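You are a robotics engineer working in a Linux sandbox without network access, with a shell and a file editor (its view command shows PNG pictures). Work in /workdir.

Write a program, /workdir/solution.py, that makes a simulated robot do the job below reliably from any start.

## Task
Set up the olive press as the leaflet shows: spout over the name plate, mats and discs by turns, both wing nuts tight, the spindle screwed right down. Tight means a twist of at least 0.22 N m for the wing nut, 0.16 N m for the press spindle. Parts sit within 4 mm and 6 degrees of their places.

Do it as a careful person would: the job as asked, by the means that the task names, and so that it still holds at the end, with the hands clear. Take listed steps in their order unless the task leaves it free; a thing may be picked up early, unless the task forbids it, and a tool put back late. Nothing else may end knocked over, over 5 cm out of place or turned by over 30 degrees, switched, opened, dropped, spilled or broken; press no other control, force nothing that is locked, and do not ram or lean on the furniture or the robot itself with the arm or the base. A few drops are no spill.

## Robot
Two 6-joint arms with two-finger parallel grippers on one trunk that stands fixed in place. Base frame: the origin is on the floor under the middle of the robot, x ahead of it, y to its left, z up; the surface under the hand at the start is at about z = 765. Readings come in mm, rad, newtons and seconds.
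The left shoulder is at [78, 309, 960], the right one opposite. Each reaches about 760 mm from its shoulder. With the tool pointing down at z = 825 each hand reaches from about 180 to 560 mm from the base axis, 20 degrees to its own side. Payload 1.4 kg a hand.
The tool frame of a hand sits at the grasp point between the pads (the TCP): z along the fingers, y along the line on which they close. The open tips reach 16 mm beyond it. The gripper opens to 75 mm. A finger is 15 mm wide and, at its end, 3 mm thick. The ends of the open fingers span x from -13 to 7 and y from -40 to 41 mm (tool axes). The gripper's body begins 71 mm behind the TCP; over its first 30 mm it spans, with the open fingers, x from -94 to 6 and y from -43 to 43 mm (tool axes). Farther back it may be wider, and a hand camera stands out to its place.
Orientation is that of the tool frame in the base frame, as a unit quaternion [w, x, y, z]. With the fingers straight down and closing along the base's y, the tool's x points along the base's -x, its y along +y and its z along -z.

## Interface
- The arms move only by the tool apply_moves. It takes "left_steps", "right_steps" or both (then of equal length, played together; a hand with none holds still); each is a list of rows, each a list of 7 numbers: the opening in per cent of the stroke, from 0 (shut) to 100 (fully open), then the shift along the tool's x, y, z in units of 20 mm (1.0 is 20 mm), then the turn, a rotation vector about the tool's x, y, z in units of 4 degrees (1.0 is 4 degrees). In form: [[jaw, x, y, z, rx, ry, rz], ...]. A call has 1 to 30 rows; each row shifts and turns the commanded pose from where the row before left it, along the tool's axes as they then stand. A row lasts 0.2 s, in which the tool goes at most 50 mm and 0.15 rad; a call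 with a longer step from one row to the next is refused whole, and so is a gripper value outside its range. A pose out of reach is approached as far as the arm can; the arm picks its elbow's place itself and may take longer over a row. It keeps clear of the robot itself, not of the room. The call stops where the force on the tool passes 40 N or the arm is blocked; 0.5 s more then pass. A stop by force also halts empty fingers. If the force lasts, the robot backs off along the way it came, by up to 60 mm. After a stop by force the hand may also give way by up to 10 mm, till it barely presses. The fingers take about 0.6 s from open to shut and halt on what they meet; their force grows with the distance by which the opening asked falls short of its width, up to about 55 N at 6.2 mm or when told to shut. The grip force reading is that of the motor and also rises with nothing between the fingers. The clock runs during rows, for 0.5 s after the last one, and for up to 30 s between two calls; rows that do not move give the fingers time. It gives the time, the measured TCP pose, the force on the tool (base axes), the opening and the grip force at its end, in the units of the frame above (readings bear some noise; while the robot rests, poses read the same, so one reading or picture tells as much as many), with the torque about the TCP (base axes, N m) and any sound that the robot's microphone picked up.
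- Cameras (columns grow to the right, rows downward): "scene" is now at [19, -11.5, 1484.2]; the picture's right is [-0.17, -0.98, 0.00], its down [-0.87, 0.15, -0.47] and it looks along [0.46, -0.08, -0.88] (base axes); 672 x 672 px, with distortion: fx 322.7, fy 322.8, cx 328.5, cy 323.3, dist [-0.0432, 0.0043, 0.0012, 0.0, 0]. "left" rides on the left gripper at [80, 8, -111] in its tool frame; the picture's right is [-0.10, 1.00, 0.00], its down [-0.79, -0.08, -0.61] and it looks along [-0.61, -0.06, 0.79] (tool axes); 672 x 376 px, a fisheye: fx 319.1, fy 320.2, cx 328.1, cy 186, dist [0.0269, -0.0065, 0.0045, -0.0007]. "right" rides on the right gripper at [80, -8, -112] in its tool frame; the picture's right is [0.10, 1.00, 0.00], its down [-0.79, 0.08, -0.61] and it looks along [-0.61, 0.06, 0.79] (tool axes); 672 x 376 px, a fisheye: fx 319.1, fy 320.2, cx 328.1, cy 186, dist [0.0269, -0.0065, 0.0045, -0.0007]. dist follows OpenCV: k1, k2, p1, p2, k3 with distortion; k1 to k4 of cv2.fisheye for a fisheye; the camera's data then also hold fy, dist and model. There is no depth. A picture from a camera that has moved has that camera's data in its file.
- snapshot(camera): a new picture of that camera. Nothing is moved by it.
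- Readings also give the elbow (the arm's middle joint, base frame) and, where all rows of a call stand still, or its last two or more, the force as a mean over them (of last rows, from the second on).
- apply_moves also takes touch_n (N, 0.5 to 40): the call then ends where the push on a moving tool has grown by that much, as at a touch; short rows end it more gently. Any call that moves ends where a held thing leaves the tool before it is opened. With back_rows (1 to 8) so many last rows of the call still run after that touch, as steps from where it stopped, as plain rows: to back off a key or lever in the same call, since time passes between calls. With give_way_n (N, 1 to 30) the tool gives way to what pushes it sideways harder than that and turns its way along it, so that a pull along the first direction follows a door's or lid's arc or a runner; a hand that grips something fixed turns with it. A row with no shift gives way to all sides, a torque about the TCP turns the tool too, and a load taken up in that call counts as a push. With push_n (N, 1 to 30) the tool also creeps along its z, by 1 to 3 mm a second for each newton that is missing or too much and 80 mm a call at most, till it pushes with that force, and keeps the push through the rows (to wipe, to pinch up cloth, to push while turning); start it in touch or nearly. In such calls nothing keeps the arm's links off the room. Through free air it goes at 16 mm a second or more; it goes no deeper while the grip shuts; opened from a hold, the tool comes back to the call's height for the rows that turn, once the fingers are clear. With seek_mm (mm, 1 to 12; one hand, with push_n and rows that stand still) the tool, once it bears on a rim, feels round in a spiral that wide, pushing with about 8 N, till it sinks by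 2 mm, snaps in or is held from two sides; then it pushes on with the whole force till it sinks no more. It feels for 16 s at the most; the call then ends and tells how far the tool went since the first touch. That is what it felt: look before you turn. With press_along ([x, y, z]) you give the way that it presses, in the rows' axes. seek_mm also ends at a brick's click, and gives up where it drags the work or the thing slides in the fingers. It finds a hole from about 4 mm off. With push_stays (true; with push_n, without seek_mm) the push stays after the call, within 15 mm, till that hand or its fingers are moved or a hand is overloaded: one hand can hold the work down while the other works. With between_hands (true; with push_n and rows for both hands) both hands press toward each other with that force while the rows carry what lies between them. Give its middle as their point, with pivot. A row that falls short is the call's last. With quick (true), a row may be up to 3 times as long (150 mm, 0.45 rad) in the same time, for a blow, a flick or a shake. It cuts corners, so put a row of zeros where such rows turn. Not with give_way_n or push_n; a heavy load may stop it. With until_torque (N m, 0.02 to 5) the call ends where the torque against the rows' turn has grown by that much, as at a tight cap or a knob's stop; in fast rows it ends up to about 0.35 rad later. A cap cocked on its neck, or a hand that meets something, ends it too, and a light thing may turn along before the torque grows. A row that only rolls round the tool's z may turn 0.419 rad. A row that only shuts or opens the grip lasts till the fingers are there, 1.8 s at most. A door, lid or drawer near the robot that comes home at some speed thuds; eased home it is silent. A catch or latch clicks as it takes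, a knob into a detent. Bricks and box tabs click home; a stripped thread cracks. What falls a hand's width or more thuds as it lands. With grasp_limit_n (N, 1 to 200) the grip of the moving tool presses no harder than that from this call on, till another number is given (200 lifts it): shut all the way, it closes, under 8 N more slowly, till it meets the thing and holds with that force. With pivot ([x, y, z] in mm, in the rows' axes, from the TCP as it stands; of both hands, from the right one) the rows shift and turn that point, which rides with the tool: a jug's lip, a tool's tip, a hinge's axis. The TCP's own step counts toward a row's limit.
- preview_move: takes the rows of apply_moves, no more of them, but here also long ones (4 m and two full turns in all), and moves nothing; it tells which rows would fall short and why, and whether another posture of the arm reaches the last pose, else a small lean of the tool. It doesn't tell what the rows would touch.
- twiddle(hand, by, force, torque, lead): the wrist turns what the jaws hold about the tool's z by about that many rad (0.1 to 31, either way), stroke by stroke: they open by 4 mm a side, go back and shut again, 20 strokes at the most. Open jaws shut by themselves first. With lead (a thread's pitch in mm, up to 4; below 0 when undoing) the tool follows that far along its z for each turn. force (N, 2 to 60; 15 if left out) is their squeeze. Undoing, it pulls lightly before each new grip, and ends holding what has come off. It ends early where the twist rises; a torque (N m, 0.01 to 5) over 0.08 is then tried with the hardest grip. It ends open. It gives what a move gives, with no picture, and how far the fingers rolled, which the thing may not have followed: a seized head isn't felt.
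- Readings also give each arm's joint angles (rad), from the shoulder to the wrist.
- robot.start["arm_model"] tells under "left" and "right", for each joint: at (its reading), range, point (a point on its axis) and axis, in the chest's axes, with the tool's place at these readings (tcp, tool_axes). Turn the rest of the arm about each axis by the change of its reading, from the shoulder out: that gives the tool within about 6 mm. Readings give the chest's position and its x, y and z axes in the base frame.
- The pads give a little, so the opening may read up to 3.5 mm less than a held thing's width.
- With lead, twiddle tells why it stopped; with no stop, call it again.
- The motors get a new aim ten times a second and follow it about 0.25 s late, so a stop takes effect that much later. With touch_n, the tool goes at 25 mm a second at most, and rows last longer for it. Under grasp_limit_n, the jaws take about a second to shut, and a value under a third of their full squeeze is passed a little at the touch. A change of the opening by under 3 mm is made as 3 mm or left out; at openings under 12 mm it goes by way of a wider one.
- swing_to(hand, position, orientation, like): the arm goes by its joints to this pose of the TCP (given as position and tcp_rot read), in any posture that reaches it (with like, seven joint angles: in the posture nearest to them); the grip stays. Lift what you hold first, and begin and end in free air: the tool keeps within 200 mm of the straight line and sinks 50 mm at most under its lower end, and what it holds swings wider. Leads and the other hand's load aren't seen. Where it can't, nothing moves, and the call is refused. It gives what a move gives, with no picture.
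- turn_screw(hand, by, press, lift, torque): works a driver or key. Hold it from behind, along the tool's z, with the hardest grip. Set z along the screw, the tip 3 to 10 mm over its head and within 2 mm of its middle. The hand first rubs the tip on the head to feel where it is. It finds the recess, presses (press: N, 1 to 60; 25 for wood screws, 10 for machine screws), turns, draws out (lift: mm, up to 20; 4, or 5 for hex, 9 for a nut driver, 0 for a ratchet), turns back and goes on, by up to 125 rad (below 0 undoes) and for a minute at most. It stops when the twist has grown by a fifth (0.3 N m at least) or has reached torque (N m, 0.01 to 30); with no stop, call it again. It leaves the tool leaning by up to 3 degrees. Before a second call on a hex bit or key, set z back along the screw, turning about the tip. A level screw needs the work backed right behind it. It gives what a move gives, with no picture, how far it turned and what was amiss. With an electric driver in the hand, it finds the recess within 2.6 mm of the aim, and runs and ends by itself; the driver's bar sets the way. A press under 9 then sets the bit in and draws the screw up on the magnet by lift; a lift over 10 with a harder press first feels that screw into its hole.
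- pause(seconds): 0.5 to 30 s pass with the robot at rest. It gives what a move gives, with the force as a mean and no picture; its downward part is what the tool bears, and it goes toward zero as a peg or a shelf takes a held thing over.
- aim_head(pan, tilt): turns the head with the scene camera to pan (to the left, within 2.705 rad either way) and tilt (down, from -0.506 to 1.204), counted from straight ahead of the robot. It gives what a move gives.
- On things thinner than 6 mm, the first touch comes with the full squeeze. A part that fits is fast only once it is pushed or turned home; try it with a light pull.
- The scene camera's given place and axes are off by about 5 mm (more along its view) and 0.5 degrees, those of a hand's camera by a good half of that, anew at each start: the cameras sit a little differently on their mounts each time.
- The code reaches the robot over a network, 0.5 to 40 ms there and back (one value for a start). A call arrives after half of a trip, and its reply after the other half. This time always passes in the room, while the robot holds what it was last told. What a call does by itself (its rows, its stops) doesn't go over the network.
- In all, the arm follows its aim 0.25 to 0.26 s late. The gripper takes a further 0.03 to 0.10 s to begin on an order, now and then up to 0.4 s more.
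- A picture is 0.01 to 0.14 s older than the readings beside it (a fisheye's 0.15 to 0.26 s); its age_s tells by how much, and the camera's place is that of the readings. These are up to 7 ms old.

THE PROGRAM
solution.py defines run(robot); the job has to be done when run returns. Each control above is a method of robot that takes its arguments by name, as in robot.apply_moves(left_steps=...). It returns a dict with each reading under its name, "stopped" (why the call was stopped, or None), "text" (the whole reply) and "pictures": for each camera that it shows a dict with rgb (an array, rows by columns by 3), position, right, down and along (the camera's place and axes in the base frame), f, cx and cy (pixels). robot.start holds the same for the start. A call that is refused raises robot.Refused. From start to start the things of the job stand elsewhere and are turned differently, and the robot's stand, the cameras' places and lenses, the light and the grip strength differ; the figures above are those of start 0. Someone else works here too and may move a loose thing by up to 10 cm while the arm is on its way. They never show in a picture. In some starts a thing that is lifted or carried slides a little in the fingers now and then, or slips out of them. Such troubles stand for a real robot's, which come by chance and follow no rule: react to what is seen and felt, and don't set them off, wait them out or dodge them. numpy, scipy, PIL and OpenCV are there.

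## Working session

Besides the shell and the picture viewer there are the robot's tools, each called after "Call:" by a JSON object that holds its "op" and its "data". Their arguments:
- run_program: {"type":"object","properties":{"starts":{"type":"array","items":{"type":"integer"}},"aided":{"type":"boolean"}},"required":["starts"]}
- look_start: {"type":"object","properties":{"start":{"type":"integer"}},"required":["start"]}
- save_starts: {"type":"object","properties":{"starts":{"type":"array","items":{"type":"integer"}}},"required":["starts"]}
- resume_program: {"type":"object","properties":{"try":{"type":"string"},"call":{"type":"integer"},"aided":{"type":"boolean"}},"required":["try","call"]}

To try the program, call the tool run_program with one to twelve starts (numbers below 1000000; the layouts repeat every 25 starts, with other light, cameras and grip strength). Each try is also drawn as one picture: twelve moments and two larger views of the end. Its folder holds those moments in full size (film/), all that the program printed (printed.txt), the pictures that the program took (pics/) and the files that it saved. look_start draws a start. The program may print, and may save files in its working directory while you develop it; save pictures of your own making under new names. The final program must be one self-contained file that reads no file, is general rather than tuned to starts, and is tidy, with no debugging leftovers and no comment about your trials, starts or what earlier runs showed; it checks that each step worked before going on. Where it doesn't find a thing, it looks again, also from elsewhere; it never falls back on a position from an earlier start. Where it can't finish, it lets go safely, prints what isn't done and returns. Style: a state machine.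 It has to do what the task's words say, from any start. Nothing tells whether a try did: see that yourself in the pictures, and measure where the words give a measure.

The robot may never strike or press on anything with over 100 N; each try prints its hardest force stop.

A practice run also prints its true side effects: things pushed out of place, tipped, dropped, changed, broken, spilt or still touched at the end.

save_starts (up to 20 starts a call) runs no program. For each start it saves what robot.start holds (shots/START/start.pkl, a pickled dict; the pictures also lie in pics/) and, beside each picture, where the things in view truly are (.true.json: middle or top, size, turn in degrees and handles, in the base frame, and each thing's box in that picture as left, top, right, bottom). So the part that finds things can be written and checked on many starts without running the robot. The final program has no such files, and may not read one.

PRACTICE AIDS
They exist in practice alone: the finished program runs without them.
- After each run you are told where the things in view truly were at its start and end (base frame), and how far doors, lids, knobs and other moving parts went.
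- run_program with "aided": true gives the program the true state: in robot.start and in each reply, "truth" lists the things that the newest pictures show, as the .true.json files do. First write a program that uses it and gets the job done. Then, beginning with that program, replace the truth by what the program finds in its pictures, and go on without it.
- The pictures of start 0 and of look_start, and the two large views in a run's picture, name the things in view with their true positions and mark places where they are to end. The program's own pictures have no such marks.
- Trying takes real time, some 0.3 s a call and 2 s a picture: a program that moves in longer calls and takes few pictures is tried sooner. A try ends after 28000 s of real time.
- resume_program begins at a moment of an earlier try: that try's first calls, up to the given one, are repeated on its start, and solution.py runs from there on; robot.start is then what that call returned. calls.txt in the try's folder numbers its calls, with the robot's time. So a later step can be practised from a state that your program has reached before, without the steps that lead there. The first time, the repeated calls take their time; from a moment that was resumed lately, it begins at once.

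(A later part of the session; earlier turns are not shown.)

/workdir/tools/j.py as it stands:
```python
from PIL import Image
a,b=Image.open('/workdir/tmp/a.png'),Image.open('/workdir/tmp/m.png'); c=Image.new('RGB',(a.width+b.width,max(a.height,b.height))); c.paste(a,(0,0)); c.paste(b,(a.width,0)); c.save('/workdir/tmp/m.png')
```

```bash
cd /workdir && cat src/60_plan.py src/65_moves.py src/70_skills.py; cat tmp/harness.py
```

```text
# ------------------------------------------------------------------ planning

class Room:
    """Things to keep clear of."""

    def __init__(self, bodies):
        self.bodies = [(b.shape, inv(b.T)) for b in bodies]
        self.beads = np.vstack([np.c_[apply(b.T, b.shape.beads[:, :3]), b.shape.beads[:, 3]] for b in bodies])
        corners = [apply(b.T, b.shape.beads[:, :3]) for b in bodies]
        self.bounds = [(c.min(0) - 40, c.max(0) + 40) for c in corners]

    def distances(self, pts, radius=0.0):
        gap = np.minimum(pts[:, 2] - TABLE, 30.0 + radius)
        for (shape, back), (lo, hi) in zip(self.bodies, self.bounds):
            near = np.all((pts > lo) & (pts < hi), 1)
            if near.any():
                gap[near] = np.minimum(gap[near], shape.distance(apply(back, pts[near])))
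        return gap - radius

    def distance(self, pts, radius=0.0):
        return self.distances(pts, radius).min()

    def hand_gap(self, T, opening):
        hull = hull_at(round(opening))
        local = (self.beads[:, :3] - T[:3, 3]) @ T[:3, :3]
        near = (local[:, 2] < 50) & (np.abs(local[:, 1]) < 95) & (np.abs(local[:, 0]) < 135)
        return min(self.distance(apply(T, hull.corners)), np.min(hull.distance(local[near]) - self.beads[near, 3], initial=30.0))

    def load_gap(self, shape, T):
        local = (self.beads[:, :3] - T[:3, 3]) @ T[:3, :3]
        near = np.all((local > shape.beads[:, :3].min(0) - 35) & (local < shape.beads[:, :3].max(0) + 35), 1)
        return min(self.distance(apply(T, shape.beads[:, :3]), shape.beads[:, 3]),
                   np.min(shape.distance(local[near]) - self.beads[near, 3], initial=30.0))

    def gap(self, arm, q):
        """The least distance from the arm at these joint angles, with its load, to anything."""
        T, points = arm.true_pose(q), arm_frames(arm.hand, q)[1]
        links = np.array([points[3], points[4], 0.7 * points[3] + 0.3 * points[2]])
        gap = min(self.hand_gap(T, arm.opening), self.distance(links, 38.0))
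        return min(gap, self.load_gap(arm.held.shape, T @ arm.grip)) if arm.held else gap


def route(arm, room, goal):
    """Legs of joint angles that take the arm to the goal pose with room to spare."""
    ends = [(arm.goal, arm.aim), (arm.joints(goal)[0], goal)]
    floors = [min(room.gap(arm, q), 6.0) - 1.0 for q, _ in ends]

    def clear(postures, most):
        for q in postures:
            p = arm.true_pose(q)[:3, 3]
            wanted = min(most, *[f + 0.2 * max(np.linalg.norm(p - T[:3, 3]) - 70, 0) for f, (_, T) in zip(floors, ends)])
            if room.gap(arm, q) < wanted:
                return False
        return True

    def between(a, b):
        steps = np.linspace(0, 1, int(np.abs((b - a) * [550, 500, 400, 250, 200, 150]).max() / 14) + 3)[1:-1]
        return (a + s * (b - a) for s in sorted(steps, key=lambda s: (s * 7.3) % 1))

    def exits(q, T, most):
        found = [[q]]
        for way in [UP] + [unit([np.cos(a), np.sin(a), rise]) for rise in (1.5, 0.5) for a in np.radians([180, 140, 220, 100, 260])]:
            leg = [q]
            for k in range(1, 17):
                step, spare = arm.joints(pose(T[:3, :3], T[:3, 3] + 15 * k * way))
                if ease_of(step, spare) < -2.5 * (k < 4) or not clear([step], most):
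                    break
                leg = leg + [step]
                if k in (3, 6, 9, 12, 16):
                    found.append(leg)
        return found

    for most in (22.0, 10.0):
        if clear(between(ends[0][0], ends[1][0]), most):
            return [arm.goal], ends[1][0], []
        pairs = sorted(itertools.product(*[exits(q, T, most) for q, T in ends]), key=lambda pair: len(pair[0]) + len(pair[1]))
        for out, back in pairs:
            if clear(between(out[-1], back[-1]), most):
                return out, back[-1], back[-2::-1]
    raise Setback("no free way for the " + arm.hand + " arm")


def sweep(a, b):
    """Joint angles from a to b, slow at both ends."""
    s = np.linspace(0, 1, int(np.abs(b - a).max() * 13) + 3)[1:]
    return list(a + (s - 0.1 * np.sin(2 * np.pi * s))[:, None] * (b - a))


def travel(arm, room, goal):
    out, over, back = route(arm, room, goal)
    postures = out[1:] + sweep(out[-1], over) + back
    arm.trim = np.zeros(6)
    arm.follow(postures + postures[-1:])


def vantages(arm, room, target, eyes):
    """Tool poses with the camera at the workable ones of these places and the target beside or below the fingers."""
    for eye in eyes:
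        best = (0.0, None)
        for heading, pitch in itertools.product(range(-90, 91, 10), (0, 10, 20, 30, 40)):
            R = grasp((0, 0, 0), heading, pitch)[:3, :3]
            T = pose(R, eye - R @ arm.mount[:3, 3])
            x, y, z = unit(apply(inv(T @ arm.mount), target))
            across, below = np.degrees(np.arctan2([abs(x), -y], z))
            freedom = min(max(across - 28, below - 6), 50 - across, 27 - below, below + 12)
            if freedom > 2 and ease_of(*joints_for(arm.hand, T)) > 8:
                q, spare = arm.joints(T)
                score = min(freedom, 9) + 0.2 * min(ease_of(q, spare), 25)
                if score > best[0] and ease_of(q, spare) > 0 and room.gap(arm, q) > 25:
                    best = (score, T)
        if best[1] is not None:
            yield best[1]


def around(target, bearing, rise, distance):
    bearing, rise = np.radians([bearing, rise])
    return target + distance * np.array([np.cos(bearing) * np.cos(rise), np.sin(bearing) * np.cos(rise), np.sin(rise)])


# ------------------------------------------------------------------ choosing arms and grips

STAND_OFF, HOVER, FIRST_TURN = 40.0, 12.0, 60


class Hold(collections.namedtuple("Hold", "arm grip turn opening way")):
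    """How a part is taken, and the way, in the tool's axes, by which the open fingers leave it."""

    def back(self, T, distance=STAND_OFF):
        return T @ pose(p=distance * self.way)


def effort(arm, tools):
    ease = ease_of(*arm.joints(tools))
    return np.where(ease > 1, np.maximum(24 - ease, 0) ** 2 / 45, np.inf)


def tightness(gap):
    return np.where(gap > 0.2, 0.5 * np.maximum(4 - gap, 0) ** 2, np.inf)


class Berth:
    """A pose in which a part lies or is to lie, and the cost there of each arm, grip and equal turn of the part."""

    def __init__(self, arms, room, body, grips, turns, rises, swing=0):
        self.arms, self.room, self.body, self.grips, self.turns, self.rises = arms, room, body, grips, turns, rises
        held = turns @ np.array([grip.T for grip in grips])[:, None]
        self.tools = raised(body.T @ held, rises[0])
        self.stations = [raised(body.T @ held, dz) for dz in np.linspace(*rises, 4)[1:]]
        self.stations += [body.T @ turn @ held for turn in headings(-swing, 0, 20)]
        lowest = self.tools[..., 2, 3] + np.array([(T[:, 2, :3] @ hull_at(round(grip.width) + 8).corners.T).min(1)
                                                   for T, grip in zip(self.tools, grips)])
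        self.floor = tightness(lowest - TABLE)
        common = np.array([grip.cost for grip in grips])[:, None] + 12 * self.tools[..., 2, 1] ** 2 + self.floor
        self.cost = np.array([effort(arm, np.array([self.tools, *self.stations[2:]])).max(0) + common for arm in arms])
        self.holds = {}

    def check(self, index):
        """Adds to one cost what nearness to other things costs; tells whether that was known already."""
        if index in self.holds:
            return True
        arm, grip, turn, T = self.arms[index[0]], self.grips[index[1]], self.turns[index[2]], self.tools[index[1:]]
        carried = min(self.room.hand_gap(station[index[1:]], grip.width) for station in [self.tools, *self.stations])
        part = Room([self.body.copy(T @ inv(grip.T))])
        best = (np.inf, None)
        ways = (unit(T[2, :3] * [1, 0, 1]), 0.0), (-UP, 0.5)
        for (way, detour), (spare, risk) in itertools.product(ways, ((16, 0.0), (8, 1.0))):
            hold = Hold(arm, grip, turn, min(grip.width + spare, STROKE), way)
            backs = [hold.back(T, d) for d in (0, 8, 20, STAND_OFF)]
            if tightness(carried) + detour + risk < best[0] and effort(arm, backs[-1]) < np.inf:
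                cost = tightness(min(carried, *[self.room.hand_gap(back, hold.opening) for back in backs])) + detour + risk
                if cost < best[0] and min(part.hand_gap(back, hold.opening) for back in backs) > 0.2:
                    best = (cost, hold)
        self.cost[index] += best[0] - self.floor[index[1:]] - 1.0
        self.holds[index] = best[1]
        return False


def cheapest_chain(berths, legs):
    """The cost and the legs of the best way to take a part from the first berth to the second, by way of others."""
    table = np.array([berth.cost.min(2).ravel() for berth in berths])
    while True:
        reached, came = np.r_[0.0, np.full(len(berths) - 1, np.inf)], {}
        for _ in range(legs):
            lifted = reached[:, None] + table
            total = lifted.min(0) + table + 12.0
            for i in np.flatnonzero(total.min(1) < reached - 1e-6):
                k = total[i].argmin()
                reached[i], came[i] = total[i, k], (lifted[:, k].argmin(), k)
        chain, known, i = [], True, 1
        while i in came:
            source, k = came[i]
            leg = []
            for j in (source, i):
                a, g = divmod(k, len(berths[j].grips))
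                index = (a, g, berths[j].cost[a, g].argmin())
                known &= berths[j].check(index)
                table[j, k] = berths[j].cost[a, g].min()
                leg.append((berths[j], berths[j].holds[index]))
            chain, i = [leg] + chain, source
        if known:
            return reached[1], chain


def free_spots(world, room):
    """Places between the trays and on them that lie farthest from everything."""
    rims = np.vstack([apply(b.T, b.shape.beads[:, :3])[:, :2] for b in world.named("tray", "base")])
    spots = np.array(tiles(rims.min(0), rims.max(0), 15))
    spots = spots[Delaunay(rims).find_simplex(spots[:, None, :2] + [(-40, 0), (40, 0), (0, -40), (0, 40)]).min(1) >= 0]
    clearance = np.array([np.linalg.norm(room.beads[:, :2] - spot[:2], axis=1).min() for spot in spots])
    for _ in range(3):
        spot = spots[clearance.argmax()]
        clearance[np.linalg.norm(spots - spot, axis=1) < 50] = 0
        yield spot + FELT * UP * (room.distance(spot[None] + 4 * UP) < 0)


def lift_height(room, body):
    return next((dz for dz in range(25, 110, 5) if room.load_gap(body.shape, raised(body.T, dz)) > 10), 110)


def plan_move(world, body, seat=None, rises=None):
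    """The cost of bringing a part to its seat, or without one to a free spot, and the legs of the way."""
    part, arms = PARTS[body.name], world.arms
    room = Room(world.others(body))
    grips = part.grips + ([Grip(inv(body.local), body.holder.opening + 2)] if body.holder else [])
    start = Berth(arms, room, body, grips, part.turns, (0, lift_height(room, body)))
    if body.holder:
        index = (arms.index(body.holder), len(grips) - 1, 0)
        start.cost[:] = np.inf
        start.cost[index], start.holds[index] = 0.0, None

    def relays():
        stays = [body.copy(moved(T, spot)) for spot in free_spots(world, room) for rest in part.rests if rest.steady
                 for T in headings(0, rest.period, 20, rest.T)]
        return [Berth(arms, room, stay, grips, part.turns, (0, 30)) for stay in stays if room.load_gap(stay.shape, raised(stay.T, 6)) > 4]

    if seat is None:
        return min((cheapest_chain([start, relay], 1) for relay in relays()), key=lambda plan: plan[0], default=(np.inf, []))
    threaded = body.name in THREADS
    goal = Berth(arms, room, body.copy(seat), grips, ROUND if threaded else part.turns, rises, FIRST_TURN * threaded)
    cost, chain = cheapest_chain([start, goal], 1)
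    return (cost, chain) if cost < 30 else cheapest_chain([start, goal, *relays()], 3)


def plan_stroke(berth, yaw, handicap):
    """The holds at both ends of the longest clockwise stroke for a nut or the spindle, and its angle."""
    steps = len(ROUND)
    firsts = [int(np.ceil(np.degrees(yaw) / 10)) + half for half in (0, steps // 2)]
    order = (np.array(firsts)[:, None] - np.arange(16)) % steps
    extra = np.array([[handicap(arm, grip) for grip in berth.grips] for arm in berth.arms])
    while True:
        mean = np.cumsum(berth.cost[:, :, order], 3) / np.arange(1, 17)
        worth = 10.0 * np.arange(16) - 6 * mean - extra[:, :, None, None] - np.where(np.arange(16) < 3, np.inf, 0)
        a, g, half, n = np.unravel_index(worth.argmax(), worth.shape)
        if worth.max() == -np.inf:
            raise Setback("no hold to turn the %s by" % berth.body.name)
        if all([berth.check((a, g, i)) for i in order[half, :n + 1]]):
            first, last = (berth.holds[a, g, order[half, i]] for i in (0, n))
            return first._replace(turn=TWOFOLD[half]), last, 10 * n - (-np.degrees(yaw)) % 10


# ------------------------------------------------------------------ what the hands do

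def twists(T, degrees):
    return [T @ turn for turn in headings(-degrees, degrees + 1, 8)]


def close_on(hold, T, squeeze):
    """Takes the open fingers from their stand-off to the tool pose T and shuts them on the part."""
    arm = hold.arm
    arm.settle(hold.back(T, 18), within=1.2, tries=2)
    arm.line(T, 4.0, shake=0.6)
    if np.linalg.norm(arm.miss(T)) > 1.5:
        arm.settle(T, within=1.2, tries=2)
    if np.linalg.norm(arm.miss(T)) > 4.5:
        raise Setback("something is in the fingers' way")
    arm.set_jaws(0, grasp_limit_n=squeeze)
    if not hold.grip.width - 6 < arm.opening < hold.grip.width + 3:
        raise Setback("the fingers shut to %.0f mm, not %.0f" % (arm.opening, hold.grip.width))


def pose_in_fingers(arm, body, grip):
    """The part's pose on the tool once the pads have centred it and turned it square to them."""
    x = difference(inv(arm.T) @ body.T @ grip.T, np.eye(4))
    return nudged(np.eye(4), x * [1, 0, 1, 0, 1, 0]) @ inv(grip.T)


def let_go(hold):
    arm = hold.arm
    arm.jaw = float(hold.opening)
    arm.relax()
    arm.follow([arm.goal] * 4)
    if arm.opening < hold.opening - 4:
        arm.follow([arm.goal] * 4)
    arm.trace(list(itertools.takewhile(arm.reaches, [hold.back(arm.aim, d) for d in np.arange(5, STAND_OFF + 1, 5)])))


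def wind(arm, axis, degrees, lead, step=5.0, **how):
    """Takes the tool clockwise round an upright axis and down along the thread."""
    start = moved(arm.aim, -axis)
    angles = np.linspace(0, degrees, int(abs(degrees) / step) + 2)[1:]
    arm.trace([turned(-np.radians(a), axis - UP * lead * a / 360) @ start for a in angles], **how)


def lower_into(arm, seated, mouth):
    """Lowers the held part from a mouth, given as a shift from the tool pose at its seat; tells whether it went down."""
    depth = mouth[2]
    for sunk in [3.0, *np.arange(7.0, depth - 2, 9.0), max(depth + 1, 7.0)]:
        shift = np.r_[mouth[:2] * np.clip((11 - sunk) / 8, 0, 1), depth - sunk]
        arm.line(moved(seated, shift), 3.0, shake=0.6)
        if arm.miss(seated)[2] - max(shift[2], 0) > 3.3:
            arm.line(moved(seated, shift - 2 * UP), shake=1.0)
            if arm.miss(seated)[2] - max(shift[2], 0) > 3.3:
                return False
    return True


def start_thread(arm, lead):
    """Turns the held nut or spindle onto its thread; tells by a light pull whether it has caught."""
    wind(arm, arm.held.p, FIRST_TURN, lead, press=2.0, shake=0.6)
    arm.relax()
    before = arm.aim
    arm.line(raised(before, 7), 3.0, shake=0.6)
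    caught = arm.miss(before)[2] < 3.5
    if caught:
        arm.line(before)
    return caught


def tighten(arm, axis, degrees, torque):
    """Turns on with the hardest grip; tells whether the twist was reached within that angle."""
    arm.set_jaws(0, grasp_limit_n=200)
    while degrees > 0 and arm.torque[2] < torque:
        step = np.clip(20 * (torque - arm.torque[2]), 2, 6)
        wind(arm, axis, step, 0, 2.0)
        degrees -= step
    return arm.torque[2] >= torque


# ===== DEV HARNESS =====
import pickle, time, traceback, io, base64, zlib, sys
np.set_printoptions(precision=1,suppress=True,linewidth=190)
U6=np.array([1,1,1,57.3,57.3,57.3])
NAMES={'press part tray':'tray','olive press base':'base','oil pan':'pan','centre pin':'pin','steel disc':'disc','filled olive mat':'mat','pressing block':'block','cross beam':'beam','wing nut':'nut','press spindle':'spindle'}
G_=globals()
class Rec:
    def __init__(s,r): s.r=r; s.start=r.start; s.Refused=r.Refused; s.log=[]; s.last=r.start; s.n=0; s.truth=None; s.trace=open('trace.txt','w',buffering=1)
    def apply_moves(s,**k):
        s.n+=1; s.last=L=s.r.apply_moves(**k); h='left' if 'left_steps' in k else 'right'
        s.trace.write('%d %s %s rows%d %s pos%s open %.1f grip %.0f F%s tz %.2f\n'%(s.n,h[0],'<'.join(f.name for f in traceback.extract_stack()[-3:-8:-1] if f.name not in('follow','trace','w','run')),len(k[h+'_steps']),{a:b for a,b in k.items() if 'steps' not in a} or '',L[h+'_position'],L[h+'_opening'],L[h+'_gripper_force'],L[h+'_wrist_force'],L[h+'_ft_torque'][2]))
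        if L['stopped']: print('  STOP',s.n,L['stopped'][:130])
        for l in L['text'].split('\n'):
            if 'sound' in l or 'heard' in l: print('  SOUND',s.n,l)
        return L
    def aim_head(s,**k): s.n+=1; return s.r.aim_head(**k)
    def snapshot(s,camera):
        r=s.r.snapshot(camera=camera); s.n+=1; s.truth=r.get('truth'); p=dict(r['pictures'][camera]); p['rgb']=cv2.imencode('.webp',np.asarray(p['rgb'],np.uint8),[cv2.IMWRITE_WEBP_QUALITY,101 if LOSSLESS else 95])[1]
        s.log.append(dict(pic=p,cam=camera,n=s.n,truth=s.truth)); return r
LOSSLESS=True
def table_():
    d={id(v):('g',k) for k,v in G_.items() if isinstance(v,(type,Shape)) and getattr(v,'__module__',None) in(Body.__module__,Grip.__module__)}
    d.update({id(v):('s',k) for k,v in SHAPES.items()}); d.update({id(v):('t',k) for k,v in enumerate(TRAYS)}); return d
def freeze(job):
    tb=table_()
    class P(pickle.Pickler):
        def persistent_id(s,o): return ('r',0) if o is job.robot else ('n',0) if isinstance(o,View) else tb.get(id(o))
    f=io.BytesIO(); P(f).dump(job.__dict__); return zlib.compress(f.getvalue())
def thaw(blob,robot):
    class U(pickle.Unpickler):
        def persistent_load(s,i): return robot if i[0]=='r' else None if i[0]=='n' else {'g':G_,'s':SHAPES,'t':TRAYS}[i[0]][i[1]]
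    job=Job.__new__(Job); job.__dict__.update(U(io.BytesIO(zlib.decompress(blob))).load()); a,b=job.world.arms; a.other,b.other=b,a; return job
class Halt(BaseException): pass
def truth_of(R,b,base=None):
    T=[t for t in R.truth or [] if NAMES.get(t['name'])==b.name]
    if not T: return ''
    t=min(T,key=lambda t:np.linalg.norm(t['centre']-b.p)); return 'TRUE %s z%s y%d t%d'%(t['centre'][:2],t['foot_top_z'][0],t['yaw'],t['tilt'])
def at(b): return '%s y%.0f t%.1f'%(b.p,np.degrees(yaw_of(b.T)),tilt_of(b.T))
def instrument(R,states):
    t0=time.time()
    def wrap_(owner,name,after=None,before=None):
        f=getattr(owner,name) if owner else G_[name]
        def w(*a,**k):
            c=before(*a) if before else None
            r=f(*a,**k)
            if after: after(r,c,*a)
            return r
        w.__name__=name
        setattr(owner,name,w) if owner else G_.__setitem__(name,w)
    for n in('survey','choose','locate','pick','carry','set_down','fit','inspect','reach','screw','recover','finish'):
        def before(job,n=n):
            if not job.search: states[R.n,n]=freeze(job)
            if len(job.fitted)>=G_.get('UNTIL',99) or (G_.get('SURVEY') and n=='choose' and not job.search): raise Halt
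            if n in('choose','reach'): return
            x=''
            if n in('pick','fit','set_down','screw'):
                h=job.hold; T=job.part.T@h.turn@h.grip.T if n=='pick' else h.arm.T; z=T[:3,2]; x='%s w%d o%d p%.0f h%.0f'%(h.arm.hand,h.grip.width,h.opening,np.degrees(np.arccos(-z[2])),np.degrees(np.arctan2(z[1],z[0])))
            print('%d %ds %s %s %s'%(R.n,time.time()-t0,n.upper(),job.step.name if len(job.fitted)<12 else '',x))
        wrap_(Job,n,before=before)
    def looked(v,c,W,arm,*a):
        R.log[-1].update(T=v.T,tool=arm.T,free=np.packbits(v.free),bodies=[(b.name,b.T) for b in W.bodies],seen=[(b.name,*s) for b,s in v.seen.items()])
        b=R.job.part; f=lambda b:'%s %.2f/%d'%(b.name,*v.seen.get(b,(0,0)))
        bad=' LOW '+','.join(f(x) for x in v.seen if v.refutes(x,25)) if any(v.refutes(x,25) for x in v.seen) else ''
        if len(R.job.fitted)<12 and R.job.step.onto=='pin' and v.seen.get(R.job.receiver): bad=' '+f(R.job.receiver)+' %s'%R.job.mouth[:2]+bad
        if b and b in W.bodies and c is not None: print('  [%d]%s %s d%s %s %s%s'%(len(R.log)-1,arm.hand[0],f(b),'%.1f/%.1f'%tuple(np.linalg.norm((difference(b.T,c)*U6).reshape(2,3),axis=1)),at(b),truth_of(R,b),bad))
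        else: print('  [%d]%s'%(len(R.log)-1,arm.hand[0]),*[f(x) for x in W.named('tray','base')],bad)
    wrap_(World,'look',looked,lambda W,*a:R.job.part.T if R.job.part else None)
    wrap_(Search,'find',lambda r,c,S,k,n:[print('  found',b.name,at(b)) for b in S.world.bodies[c:]],lambda S,*a:len(S.world.bodies))
    wrap_(None,'close_on',lambda r,c,h,T,s:print('  closed %.1f miss %s'%(h.arm.opening,h.arm.miss(T))))
    wrap_(None,'lower_into',lambda r,c,arm,S,m:print('  lower',r,'mouth',m,'from',c,'to',arm.miss(S)),lambda arm,S,m:arm.miss(moved(S,m)))
    wrap_(Arm,'settle',lambda r,c,arm,T,*a:a and print('  settle',R.n-c,end=''),lambda *a:R.n)
    wrap_(None,'start_thread',lambda r,c,arm,*a:print('  thread',r,at(arm.held)))
    wrap_(None,'wind',lambda r,c,arm,ax,d,*a:print('  wind %s %.0f tz %.2f open %.1f'%(arm.hand[0],d,arm.torque[2],arm.opening)))
def run(robot):
    R=Rec(robot); states={}; instrument(R,states); out=sys.stdout
    with open('log.txt','w',buffering=1) as f, contextlib.redirect_stdout(f):
        try:
            if 'BLOB' in G_:
                R.job=job=thaw(base64.b64decode(BLOB),R); R.n=RESUME[0]; job.view=job.world.arms[0].view() if 0 else View(VIEWPIC(robot)); first=[getattr(job,RESUME[1])]; sv=job.survey
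                job.survey=lambda:(job.__dict__.pop('survey'),first[0])[1]
            else: R.job=job=Job(R)
            job.run()
        except Halt: pass
        except Exception: traceback.print_exc(file=f)
    pickle.dump(R.log,open('log.pkl','wb')); pickle.dump(states,open('states.pkl','wb'))
def VIEWPIC(robot): return dict(rgb=np.zeros((376,672,3)),f=319,cx=328,cy=186,model='fisheye',dist=[.027,0,0,0],right=[1,0,0],down=[0,1,0],along=[0,0,1],position=[0,0,0])
```

```bash
cd /workdir && ls tools tmp tries 2>/dev/null | head -150; ls; cat tools/sub.py; cat tools/b.py; cat tools/sm.py; cat tools/lg.sh
```

```text
tmp:
a.png
a20.py
ba.out
ba.pkl
ba.py
ba0.pkl
cr.py
cs.py
cs1.py
cs2.py
e1.py
e2.py
e3.py
e4.py
e5.py
e6.py
ekf_test.py
em.py
ex_common.py
fing.py
fingmean.pkl
fr.py
hand_fit.py
harness.py
lay.py
lp.py
m.png
m1.png
m2.png
mounts.pkl
o0
o1
p4.pkl
pl.py
pm.py
reach.py
s1.py
s2.py
s3.py
s3a.out
s3b.out
s4.py
s5.py
s6.py
s7.py
s8.py
sc0.png
sc1.png
sc2.png
t1.py
t2.py
t3.py
t4.py
t5.py
t6.py
v1.py
v2.py
v3.py
v4.py
x10.py
x11.py
x12.py
x13.py
x14.py
x15.py
x16.py
x17.py
x18.py
x19.py
x20.py
xc.py

tools:
b.py
dev.py
fa.py
fd.py
held.py
j.py
kin0.py
lg.sh
lk.py
mont.py
ms.py
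slip.py
sm.py
sub.py
tq.py
truths.py
xb.sh
pics
runs
shots
solution.py
src
start0
tmp
tools
def sub(f,a,b):
    f=f if '/' in f else __import__('glob').glob('/workdir/src/%s*'%f)[0]
    s=open(f).read(); assert s.count(a)==1,(f,s.count(a),a); open(f,'w').write(s.replace(a,b))
# b.py [final] [UNTIL=n] [SURVEY=1] [RUN call [state]] : build solution.py
import sys,glob,pickle,base64
A=sys.argv[1:]; s=''.join(open(f).read() for f in sorted(glob.glob('/workdir/src/*.py')))
if 'final' not in A:
    s+=open('/workdir/tmp/harness.py').read()+''.join(a+'\n' for a in A if '=' in a); A=[a for a in A if '=' not in a]
    if A:
        d=sorted(glob.glob('/workdir/runs/*%s*/'%A[0]))[-1]; S=pickle.load(open(d+'states.pkl','rb')); k=[k for k in S if k[0]==int(A[1]) and (len(A)<3 or k[1]==A[2])][0]
        s+='RESUME=%r\nBLOB=%r\n'%(k,base64.b64encode(S[k]).decode()); print(d,k)
compile(s,'s','exec'); open('/workdir/solution.py','w').write(s)
# sm.py RUN [maxlines]: setbacks per start with log line numbers
import sys,glob,re
H=int(sys.argv[2]) if len(sys.argv)>2 else 7
for d in sorted(glob.glob('/workdir/runs/%s*/'%sys.argv[1])):
    L=open(d+'log.txt').read().split('\n'); last=[l for l in L if re.match(r'\d+ \d+s',l)][-1]
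    print('==',d.split('/')[-2],*last.split()[:2]); seen={}
    for i,l in enumerate(L):
        l=re.sub(r'^( +settle \d)+','',l)
        if re.search(r'^[A-Z]|SOUND|Error|STOP',l) and 'torque grew' not in l: seen.setdefault(l.replace('Setback with the ','').strip()[:110],[]).append(i+1)
    for k,v in list(seen.items())[:H]: print(' ',v[0],k,'x%d'%len(v) if len(v)>1 else '')
#!/bin/bash
# lg.sh RUN from to [grep]
d=$(ls -d /workdir/runs/*$1* | tail -1); sed -n "${2:-1},${3:-9999}p" $d/log.txt | grep -E "${4:-.}" | sed 's/  */ /g; s/\[ /[/g; s/ \]/]/g; s/\([0-9]\)\.\([] ]\)/\1\2/g; s/-0\([] ]\)/0\1/g; s/\.0\([], ]\)/\1/g; s/,//g; s/TRUE/T/' | cut -c1-${W:-150}
```

```bash
cd /workdir && ls runs | tail -20; python tools/sm.py 025; cat tmp/pl.py; cat tools/fd.py; cat tools/fa.py; cat tools/dev.py; cat tools/lk.py; du -sh runs; df -h . | tail -1
```

```text
019_start45
019_start46
020_start10
021_start10
022_start10
022_start2
023_start10
024_start10
025_start50
025_start53
025_start54
025_start55
025_start56
025_start61
025_start62
025_start63
025_start66
025_start67
025_start69
025_start71
== 025_start50 422 1699s
  152 nut: it does not show between the fingers. x14
  235 Not done: nut, nut, spindle. 
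== 025_start53 698 3041s
  26 STOP 26 stopped in row 8 (left hand): the held thing left the tool; the commanded pose is now the measured one 
  27 pan: stopped in row 8 (left hand): the held thing left the tool; the commanded pose is now the measured one. 
  73 disc: it is not where it was. 
  156 nut: it is not where it was. 
  277 nut: a pose is out of the left arm's reach. 
  316 nut: no free way for the left arm. x14
  344 Not done: nut, spindle. 
== 025_start54 331 1262s
  119 beam: something is in the fingers' way. 
  147 nut: it does not show between the fingers. 
  150 nut: it cannot be put anywhere as it is held. x13
  188 Not done: nut, nut, spindle. 
== 025_start55 1354 5805s
  137 nut: it is not where it was. 
  153 nut: it does not show between the fingers. 
  261 nut: a pose is out of the left arm's reach. 
  439 spindle: it does not go onto the beam. 
  463 spindle: something is in the fingers' way. x2
  523 spindle: the fingers shut to 13 mm, not 10. x3
  563 The press is set up. 
== 025_start56 400 1504s
  157 nut: it does not show between the fingers. x14
  240 Not done: nut, nut, spindle. 
== 025_start61 611 2616s
  267 Traceback (most recent call last): 
  278 ValueError: min() iterable argument is empty 
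== 025_start62 1157 4706s
  259 nut: it is not where it was. 
  478 The press is set up. 
== 025_start63 637 2991s
  35 pin: something is in the fingers' way. 
  92 disc: the base or a tray is not where it was. x14
  509 Not done: disc, mat, block, beam, nut, nut, spindle. 
== 025_start66 330 1174s
  59 pan: a pose is out of the right arm's reach. 
  70 STOP 123 stopped in row 20 (right hand): the held thing left the tool; the commanded pose is now the measured  
  71 pan: stopped in row 20 (right hand): the held thing left the tool; the commanded pose is now the measured one. 
  171 Traceback (most recent call last): 
  182 ValueError: min() iterable argument is empty 
== 025_start67 933 4051s
  374 spindle: no grip takes it to its seat. x14
  454 Not done: spindle. 
== 025_start69 1076 4798s
  461 The press is set up. 
== 025_start71 802 3284s
  26 STOP 27 stopped in row 4 (left hand): the held thing left the tool; the commanded pose is now the measured one 
  27 pan: stopped in row 4 (left hand): the held thing left the tool; the commanded pose is now the measured one. 
  43 pan: it is not where it was. 
  168 nut: it does not show between the fingers. x11
  183 SOUND 362 heard: thud 
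  187 nut: it is not on its seat. 
  347 nut: something is in the fingers' way. 
exec(open('/workdir/tools/dev.py').read())
sys.path.insert(0,'tools'); from truths import things
class FR: pass
def build(s):
    r=FR(); r.start=pickle.load(open(f'shots/{s}/start.pkl','rb')); W=World([Arm(r,h) for h in('right','left')])
    for t in things(s):
        k=NAMES.get(t['name']); c=np.array(t['centre'],float)
        if not k or k=='leaflet': continue
        yaw=np.radians(t['yaw']+(90 if k in('base','pan','beam') else 0)); T=turned(yaw,[*c[:2],t['foot_top_z'][0]]); sh=SHAPES[k]
        if k=='pan': T=T@pose(p=(15,0,0))
        if k=='tray': sh=TRAYS[int(c[1]<-60)]; T=turned(yaw,[*c[:2],TABLE])
        if k=='beam' and t['tilt']>8: T=turned(wrap(yaw,np.pi),c)@tipped(0,t['tilt']*(1 if t['tilt']>50 else -1),0)@pose(p=(0,0,-10))
        elif k=='beam': T[2,3]=c[2]-10
        if k=='spindle' and t['tilt']>8: T=turned(yaw,[*c[:2],t['foot_top_z'][0]+12.3])@tipped(t['tilt']*SG,0,0)@pose(p=(0,0,-30))
        W.add(Body(k,sh,T),np.eye(6))
    B=W.named('base')[0]; W.add(Body('leaflet',SHAPES['leaflet'],turned(0,[B.p[0]+110,B.p[1]+40,TABLE])),np.eye(6)); return W,B
SG=int(os.environ.get('SG',1))
def desc(b,h):
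    T=b.body.T@h.turn@h.grip.T; z=T[:3,2]; return '%s w%d p%d h%d'%(h.arm.hand[0],h.grip.width,np.degrees(np.arccos(-z[2])),np.degrees(np.arctan2(z[1],z[0])))
if __name__=='__main__':
  for s in map(int,sys.argv[1].split(',')):
    W,B=build(s); fitted=[]; out='%d'%s
    for st in STEPS:
        seat=B.T@pose(p=(0,st.y,st.z)); on=[b for b in [B]+fitted if b.name==st.onto][0]; rise=on.p[2]+st.mouth-seat[2,3]+HOVER; t0=time.time()
        C=[b for b in W.named(st.name) if b not in fitted]
        if not C: out+=' |%s missing'%st.name; C=[Body(st.name,SHAPES[st.name],seat)]; W.add(C[0],np.eye(6)); b=C[0]
        elif len(sys.argv)>2 and st.name not in sys.argv[2].split(','): b=C[0]
        else:
            (c,ch),b=min(((plan_move(W,b,seat,(st.drop,rise)),b) for b in C),key=lambda x:x[0][0])
            out+=' |%s %.0f %s%s'%(st.name,c,' ; '.join(desc(*l[0])+'>'+desc(*l[1]).split(' ',2)[2] for l in ch),' T%d'%(time.time()-t0)*(time.time()-t0>3))
        b.T=raised(seat,-THREADS[st.name].length) if st.name in THREADS else seat; fitted.append(b)
    print(out,flush=True)
# fd.py RUN name i0 i1 [n]: rerun the finder on logged looks i0..i1 for one kind (those of the kind off the press are removed)
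exec(open('/workdir/tools/dev.py').read())
def load(run,i0,i1,nm):
    d=sorted(glob.glob('/workdir/runs/*%s*/'%run))[-1]; L=pickle.load(open(d+'log.pkl','rb'))[i0:i1+1]; L=[e for e in L if 'T' in e]
    W=World([]); B=[Body(k,SHAPES[k],T) for k,T in L[-1]['bodies']]
    for b in B:
        if b.name=='tray': b.shape=TRAYS[int(b.p[1]<0)]
        if b.name!=nm or b.p[2]>800: W.add(b,spread(1,1,1,1))
    S=Search(W,(),{})
    for e in L:
        v=View(dict(e['pic'],rgb=cv2.imdecode(e['pic']['rgb'],1))); v.T=e['T']; v.free=np.unpackbits(e['free']).reshape(v.free.shape)
        F=W.named('tray','base'); fit(v,[b.copy() for b in F],block_diag(spread(2,2,.5,.5),*[FIXED]*3),W.others(*F)); S.add(v)
    return S,L
if __name__=='__main__':
    nm=sys.argv[2]; S,L=load(sys.argv[1],int(sys.argv[3]),int(sys.argv[4]),nm); TT={tuple(t['centre']):t for e in L for t in e['truth'] or [] if NAMES.get(t['name'])==nm}; F=[]; ims=[]
    for i,v in enumerate(S.views):
        for T,need,cov in S.leads_in(v,nm):
            b=Body(nm,SHAPES[nm],T); ev,_=S.weigh(b,v,cov); F.append((ev/need,i,b))
    shown=[]
    for ev,i,b in sorted(F,key=lambda f:-f[0]):
        if len(shown)<int((sys.argv+[4])[5]) and all(np.linalg.norm(b.p-p)>15 for p in shown): shown.append(b.p); print('%.1f v%d'%(ev,i),b.p.round(),'t%.0f col %.2f'%(tilt_of(b.T),S.colour_share(b,S.views)))
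    for c,t in TT.items():
        if all(np.linalg.norm((f[2].p-c)[:2])>8 or f[0]<1 for f in F) and t['tilt']<10 and c[2]<810:
            b=Body(nm,SHAPES[nm],turned(np.radians(t['yaw']),[*c[:2],t['foot_top_z'][0]])); V=[v for v in S.views if v.shows(v.project(b.p[None]+8*UP))[0]]; V.sort(key=lambda v:np.linalg.norm(v.T[:3,3]-b.p))
            print('MISSED',c,S.weigh(b,V[0],LOOSE)[0],b.p,'col %.2f'%S.colour_share(b,V),['%d:%.2f/%d'%(np.linalg.norm(v.T[:3,3]-b.p),*fit_one(v,b.copy(),spread(.7,.7,1,1),S.world.bodies,(2,))[:2]) for v in V],np.median(np.vstack([v.tints(b)-v.felt for v in V]),0))
            ims+=[draw(v,[b],S.world.bodies,2,(v.project(b.p),50)) for v in V[:3]]
    if ims: sheet(ims,6)
# fa.py RUN part(0|1) : finder margins on the first survey of each start
src=open('/workdir/tools/fd.py').read().replace("__name__=='__main__'","0"); exec(src)
import re
for d in sorted(glob.glob('/workdir/runs/%s*/'%sys.argv[1]))[int(sys.argv[2])::2]:
    txt=open(d+'log.txt').read().split('PICK')[0]; n=min(int(re.findall(r'\[(\d+)\][lr]',txt)[-1]),int((sys.argv+[6])[3])); out=[]
    S,L=load(d.split('/')[-2],1,n,None); W=S.world; all_=list(W.bodies)
    for nm in PARTS:
        for b in all_:
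            W.remove(b)
            if b.name not in PARTS or list(PARTS).index(b.name)<list(PARTS).index(nm): W.add(b,np.eye(6))
        TT=list({tuple(t['centre']) for e in L for t in e['truth'] or [] if NAMES.get(t['name'])==nm}); best=[0]*len(TT); false=(0,0); room=Room(W.bodies)
        for v in S.views:
            for T,need,cov in S.leads_in(v,nm):
                b=Body(nm,SHAPES[nm],T); ev=S.weigh(b,v,cov)[0]/need
                if ev>0 and np.mean(room.distances(b.core)<0)<.25 and room.load_gap(b.shape,b.T)<9:
                    D=[np.linalg.norm(apply(b.T,[0,0,HEIGHT[nm]/2])-c) for c in TT]; k=np.argmin(D)
                    if D[k]<(22 if nm=='pan' else 10): best[k]=max(best[k],ev)
                    elif D[k]>25 and ev>false[0]: false=(ev,b.p.round().astype(int).tolist())
        if min(best)<2 or false[0]>.6: out.append('%s %.1f F%.1f%s'%(nm,min(best),false[0],false[1] if false[0]>.6 else ''))
    print(d[-3:-1],n,*out,sep='  ',flush=True)
import glob,pickle,sys,os,time
from PIL import Image
for f in sorted(glob.glob('/workdir/src/*.py')): exec(compile(open(f).read(),f,'exec'))
np.set_printoptions(precision=2,suppress=True,linewidth=170)
def draw(view,bodies,others=(),scale=2,crop=None,label='',col=(0,255,255)):
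    im=cv2.resize(view.rgb.astype(np.uint8),None,fx=scale,fy=scale,interpolation=cv2.INTER_CUBIC)
    if bodies:
        o=Outline(view,bodies,others)
        for uv in o.uv:
            p=np.round((uv+.5)*scale-.5).astype(int); cv2.circle(im,tuple(map(int,p)),1 if scale>=3 else 0,col,-1)
            if scale<3: cv2.circle(im,(int(p[0])+1,int(p[1])),0,col,-1)
    if crop is not None:
        c,r=crop; c=(np.array(c)*scale).astype(int); r=int(r*scale)
        im=cv2.getRectSubPix(im,(2*r,2*r),(float(c[0]),float(c[1])))
    if view.fisheye: im=im[::-1,::-1].copy()
    cv2.putText(im,label,(3,14),0,.5,(255,255,0),1)
    return im
def sheet(ims,cols=2,out='/workdir/tmp/m.png'):
    h=max(i.shape[0] for i in ims);w=max(i.shape[1] for i in ims)
    W=np.zeros((h*((len(ims)+cols-1)//cols),w*min(cols,len(ims)),3),np.uint8)
    for i,im in enumerate(ims): W[(i//cols)*h:(i//cols)*h+im.shape[0],(i%cols)*w:(i%cols)*w+im.shape[1]]=im
    Image.fromarray(W).save(out)
if os.path.exists('/workdir/tmp/m.png'): os.remove('/workdir/tmp/m.png')
def plot(series,w=400,h=220,label='',ylim=None):
    im=np.full((h,w,3),255,np.uint8); X=np.concatenate([s[0] for s in series]); Y=np.concatenate([s[1] for s in series]); x0,x1=X.min(),X.max(); y0,y1=ylim or (Y.min(),Y.max())
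    f=lambda x,y:np.c_[(np.array(x)-x0)/(x1-x0+1e-9)*(w-10)+5,h-5-(np.array(y)-y0)/(y1-y0+1e-9)*(h-25)].astype(np.int32)
    cv2.polylines(im,[f([x0,x1],[0,0])],False,(200,200,200))
    for s,c in zip(series,[(200,0,0),(0,140,0),(0,0,220),(0,0,0),(200,0,200),(0,170,170)]*9): cv2.polylines(im,[f(*s)],False,c,1,cv2.LINE_AA)
    cv2.putText(im,'%s x %.3g..%.3g y %.4g..%.4g'%(label,x0,x1,y0,y1),(3,12),0,.4,(0,0,0)); return im
U6=np.array([1,1,1,57.3,57.3,57.3])
NAMES={'press part tray':'tray','olive press base':'base','oil pan':'pan','centre pin':'pin','steel disc':'disc','filled olive mat':'mat','pressing block':'block','cross beam':'beam','wing nut':'nut','press spindle':'spindle','olive press leaflet':'leaflet'}
HEIGHT = dict(pan=20.5, pin=72, mat=12.0, disc=5.0, block=26.0, beam=20.0, nut=22.0, spindle=61.0)
# lk.py RUN i,i,i cols scale [radius [body]] : logged looks with overlay
exec(open('/workdir/tools/dev.py').read())
L=pickle.load(open(sorted(glob.glob('/workdir/runs/*%s*/log.pkl'%sys.argv[1]))[-1],'rb')); ims=[]
for i in map(int,sys.argv[2].split(',')):
    d=L[i]; v=View(dict(d['pic'],rgb=cv2.imdecode(d['pic']['rgb'],1))); B=[]
    if 'T' in d:
        v.T=d['T']; v.free=np.unpackbits(d['free']).reshape(v.free.shape); B=[Body(n,SHAPES[n],T) for n,T in d['bodies']]
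    crop=None
    if len(sys.argv)>5:
        p=apply(d['tool'],[0,0,15]) if 'tool' in d else np.array([480,-60,800.])
        if len(sys.argv)>6: p=min((b.p for b in B if b.name==sys.argv[6]),key=lambda q:np.linalg.norm(q-p))+HEIGHT.get(sys.argv[6],20)/2*UP
        crop=(v.project(p),float(sys.argv[5]))
    ims.append(draw(v,B if not os.environ.get('RAW') else [],scale=float(sys.argv[4]),crop=crop,label='%d %s'%(i,d.get('tag',''))))
sheet(ims,int(sys.argv[3]))
2.7G	runs
/dev/vda        252G  4.3G   77G   6% /
```

```bash
cd /workdir && W=130 tools/lg.sh 025_start61 1 30; echo ...; W=130 tools/lg.sh 025_start61 258 280; echo; W=130 tools/lg.sh 025_start66 1 75
```

```text
0 0s SURVEY pan 
 [1]r base 0.71/58 tray 0.65/98 tray 0.55/138 
 [2]r base 0.58/117 tray 0.52/83 tray 0.76/134 
 [3]l base 0.60/95 tray 0.72/123 tray 0.54/105 LOW leaflet 0.18/27
 [4]l base 0.52/117 tray 0.79/133 tray 0.43/99 
12 23s LOCATE pan 
 found pan [333.6 247.3 773.8] y68 t0.5
 found mat [427.7 -238.4 784.1] y0 t1.9
 found mat [413 128.6 784.5] y0 t1.9
 found mat [524.2 225.1 782.2] y0 t2.0
 found spindle [530.8 -251.2 772.9] y101 t2.3
 found nut [391.6 -331.4 773.3] y-7 t4.2
 found block [632.8 -362 767.5] y0 t1.2
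 found beam [291.3 -375.2 778.3] y9 t1.2
 found disc [425.9 229 786.1] y0 t1.4
 found pin [323.2 127.3 773] y-1 t0.4
 [5]r base 0.60/282 tray 0.76/117 tray 0.69/112 
15 295s LOCATE pan 
 found disc [514.3 125.5 784.3] y0 t1.7
 [6]r base 0.63/138 tray 0.72/160 tray 0.76/124 
17 314s LOCATE pan 
 [7]l base 0.57/207 tray 0.79/172 tray 0.41/13 
20 336s LOCATE pan 
 [8]r base 0.63/157 tray 0.00/0 tray 0.70/143 
23 353s LOCATE pan 
 [9]l base 0.60/151 tray 0.80/117 tray 0.00/0 
26 365s LOCATE pan 
 [10]r base 0.64/62 tray 0.66/130 tray 0.75/162 
29 378s LOCATE pan 
 [11]r base 0.57/123 tray 0.55/80 tray 0.76/153 
...
 [101]l nut 0.40/56 d0.2/1.2 [510.1 13.9 916.6] y37 t0.2 T [511 15] z917 y-144 t0
611 2616s SCREW nut left w19 o35 p45 h15
 closed 18.9 miss [1.2 2.1 0.4]
 STOP 616 stopped in row 3 (left hand): the torque grew by the amount asked; the commanded pose is now the measured one
 wind l 6 tz 0.56 open 18.5
 wind l 2 tz 0.58 open 18.5
 wind l 2 tz 0.38 open 18.5
 wind l 5 tz 0.42 open 18.9
 wind l 4 tz 0.96 open 18.9
Traceback (most recent call last):
 File "solution.py" line 2158 in run
 job.run()
 ~~~~~~~^^
 File "solution.py" line 1725 in run
 state = state()
 File "solution.py" line 2121 in w
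 r=f(*a**k)
 File "solution.py" line 1880 in choose
 (_ legs) self.part = min(((self.plan(b) b) for b in self.loose(self.step.name)) key=lambda choice: choice[0][0])
 ~~~^^^^^^^^^^^^^^^^^^^^^^^^^^^^^^^^^^^^^^^^^^^^^^^^^^^^^^^^^^^^^^^^^^^^^^^^^^^^^^^^^^^^^^^^^^
ValueError: min() iterable argument is empty

0 0s SURVEY pan 
 [1]r base 0.62/108 tray 0.74/94 tray 0.55/128 
 [2]r base 0.56/140 tray 0.69/91 tray 0.73/139 
 [3]l base 0.57/96 tray 0.68/144 tray 0.48/99 
 [4]l base 0.50/118 tray 0.79/131 tray 0.42/80 
12 36s LOCATE pan 
 found pan [372.8 244.9 774] y78 t0.2
 found mat [476.2 -188.2 783.6] y0 t2.3
 found spindle [579.8 -202.7 772.9] y100 t1.6
 found nut [476.2 -327.2 774.2] y8 t0.5
 found nut [491.3 -264.6 772.9] y57 t2.3
 found block [577.4 -309.7 773.2] y0 t1.2
 found beam [339.2 -275 779.6] y164 t5.7
 found disc [482 274.9 785.8] y0 t0.6
 found pin [379.3 172.8 772.9] y0 t0.4
 [5]l base 0.55/284 tray 0.72/111 tray 0.53/118 
14 319s LOCATE pan 
 found mat [469.1 175.1 785.2] y0 t0.8
 found disc [569.6 172.5 785.3] y0 t1.6
 [6]r base 0.58/290 tray 0.63/29 tray 0.64/155 
17 332s LOCATE pan 
 [7]l base 0.57/79 tray 0.75/209 tray 0.53/120 
20 340s LOCATE pan 
 [8]r base 0.66/123 tray 0.00/0 tray 0.70/137 
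23 347s LOCATE pan 
 [9]l base 0.48/134 tray 0.72/162 tray 0.32/76 
26 357s LOCATE pan 
 [10]r base 0.67/104 tray 0.73/139 tray 0.72/171 
29 366s LOCATE pan 
 [11]l base 0.54/184 tray 0.80/136 tray 0.00/0 
32 374s LOCATE pan 
 [12]r base 0.61/148 tray 0.58/89 tray 0.72/156 
35 385s LOCATE pan 
35 386s PICK pan left w58 o66 p35 h63
 [13]l pan 0.64/256 d0.2/0.6 [373.4 245.1 773.4] y79 t0.3 T [358 249] z773 y-98 t0
 closed 54.7 miss [-0.2 -0.2 0.6]
 [14]l pan 0.55/224 d2.4/14.4 [373.4 248.6 831.7] y93 t0.4 T [357 251] z831 y-93 t1
46 411s CARRY pan 
47 419s SET_DOWN pan left w56 o64 p35 h-29
 [15]l pan 0.58/225 d1.3/0.5 [371.5 -14.9 794.8] y0 t0.5 T [373 1] z794 y174 t0 LOW leaflet 0.12/79
 [16]l pan 0.67/274 d1.1/0.8 [371.8 -17.1 765] y1 t0 T [373 -2] z765 y173 t0 LOW leaflet 0.08/83
52 429s PICK pan right w58 o74 p30 h1
 [17]r pan 0.80/253 d0.5/0.9 [371.5 -17.5 765.1] y2 t0.1 T [373 -2] z765 y173 t0
 closed 55.8 miss [2.6 -0.5 1.7]
 [18]r pan 0.63/239 d2.7/15 [368.4 -18.7 788.1] y-14 t0.3 T [372 -3] z788 y166 t0
63 451s CARRY pan 
64 458s FIT pan right w57 o65 p29 h17
 [19]r pan 0.65/239 d1.0/1.6 [541.2 -11.3 813.3] y0 t1.7 T [541 6] z811 y-179 t1
 [20]l pan 0.55/99 d0.1/0.1 [541.2 -11.3 813.3] y0 t1.7 T [541 6] z811 y-179 t1
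 settle 4 lower False mouth [0 0 5.6] from [-8.2 1.6 2.2] to [-6 5.4 3.8]
 [21]r pan 0.64/242 d0.7/1.4 [543.8 -14.2 808.7] y1 t1.7 T [543 3] z806 y-177 t2
 [22]l pan 0.55/99 d0.2/0 [543.7 -14.3 808.6] y1 t1.7 T [543 3] z806 y-177 t2
 settle 4 lower False mouth [0 0 5.6] from [-7.5 -0.7 2.4] to [-6.9 0.8 5.4]
 [23]r pan 0.65/249 d0.7/4 [545 -17.5 809.6] y1 t2.4 T [544 -1] z807 y-177 t3
 [24]l pan 0.58/93 d0.1/0 [544.9 -17.6 809.6] y1 t2.3 T [544 -1] z807 y-177 t3
 settle 4 lower False mouth [0 -0.5 5.6] from [-6.9 -1.1 2] to [-6.9 -2.1 6.3]
 [25]r pan 0.66/255 d0.9/4.9 [545.3 -18 805.4] y1 t3.4 T [544 -1] z802 y-177 t3
 [26]l pan 0.59/105 d0.2/0.1 [545.2 -18.1 805.2] y1 t3.3 T [544 -1] z802 y-177 t3
Setback with the pan: a pose is out of the right arm's reach.
104 561s RECOVER pan 
104 561s CARRY pan 
106 571s SET_DOWN pan right w57 o65 p21 h11
 [27]r pan 0.68/256 d0.8/0.7 [373.1 -17.7 793] y0 t0.2 T [373 -2] z793 y-178 t0
 [28]r pan 0.76/268 d1.1/3.6 [372 -15.3 765.8] y4 t0 T [372 0] z765 y-179 t0
111 581s PICK pan right w58 o74 p30 h4
 [29]r pan 0.77/254 d0.7/1.4 [372.6 -15.6 765.5] y5 t0 T [372 0] z765 y-179 t0
 closed 59 miss [1.5 -0.6 1.1]
 [30]r pan 0.62/236 d1.0/17.1 [371.7 -16.4 787] y22 t0.3 T [372 1] z787 y-179 t0 LOW leaflet 0.11/27
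122 600s CARRY pan 
 STOP 123 stopped in row 20 (right hand): the held thing left the tool; the commanded pose is now the measured one
Setback with the pan: stopped in row 20 (right hand): the held thing left the tool; the commanded pose is now the measured one.
123 607s RECOVER pan 
124 609s LOCATE pan 
 [31]l base 0.55/231 tray 0.71/104 tray 0.58/132 
127 617s LOCATE pan 
```

```bash
cd /workdir && python tools/lk.py 025_start66 3,4,13,14,17,18,19,20 4 1.1 130 pan
```

```text
Traceback (most recent call last):
  File "/workdir/tools/lk.py", line 11, in <module>
    if len(sys.argv)>6: p=min((b.p for b in B if b.name==sys.argv[6]),key=lambda q:np.linalg.norm(q-p))+HEIGHT.get(sys.argv[6],20)/2*UP
                          ~~~^^^^^^^^^^^^^^^^^^^^^^^^^^^^^^^^^^^^^^^^^^^^^^^^^^^^^^^^^^^^^^^^^^^^^^^^^^
ValueError: min() iterable argument is empty
```

View /workdir/tmp/m.png

```text
The path /workdir/tmp/m.png does not exist. Please provide a valid path.
```

```bash
cd /workdir && python tools/lk.py 025_start66 3,4 2 0.85; cp tmp/m.png tmp/a.png; python tools/lk.py 025_start66 13,14,17,18,19,20 6 0.8 120 pan; python tools/j.py
```

```text
(no output)
```

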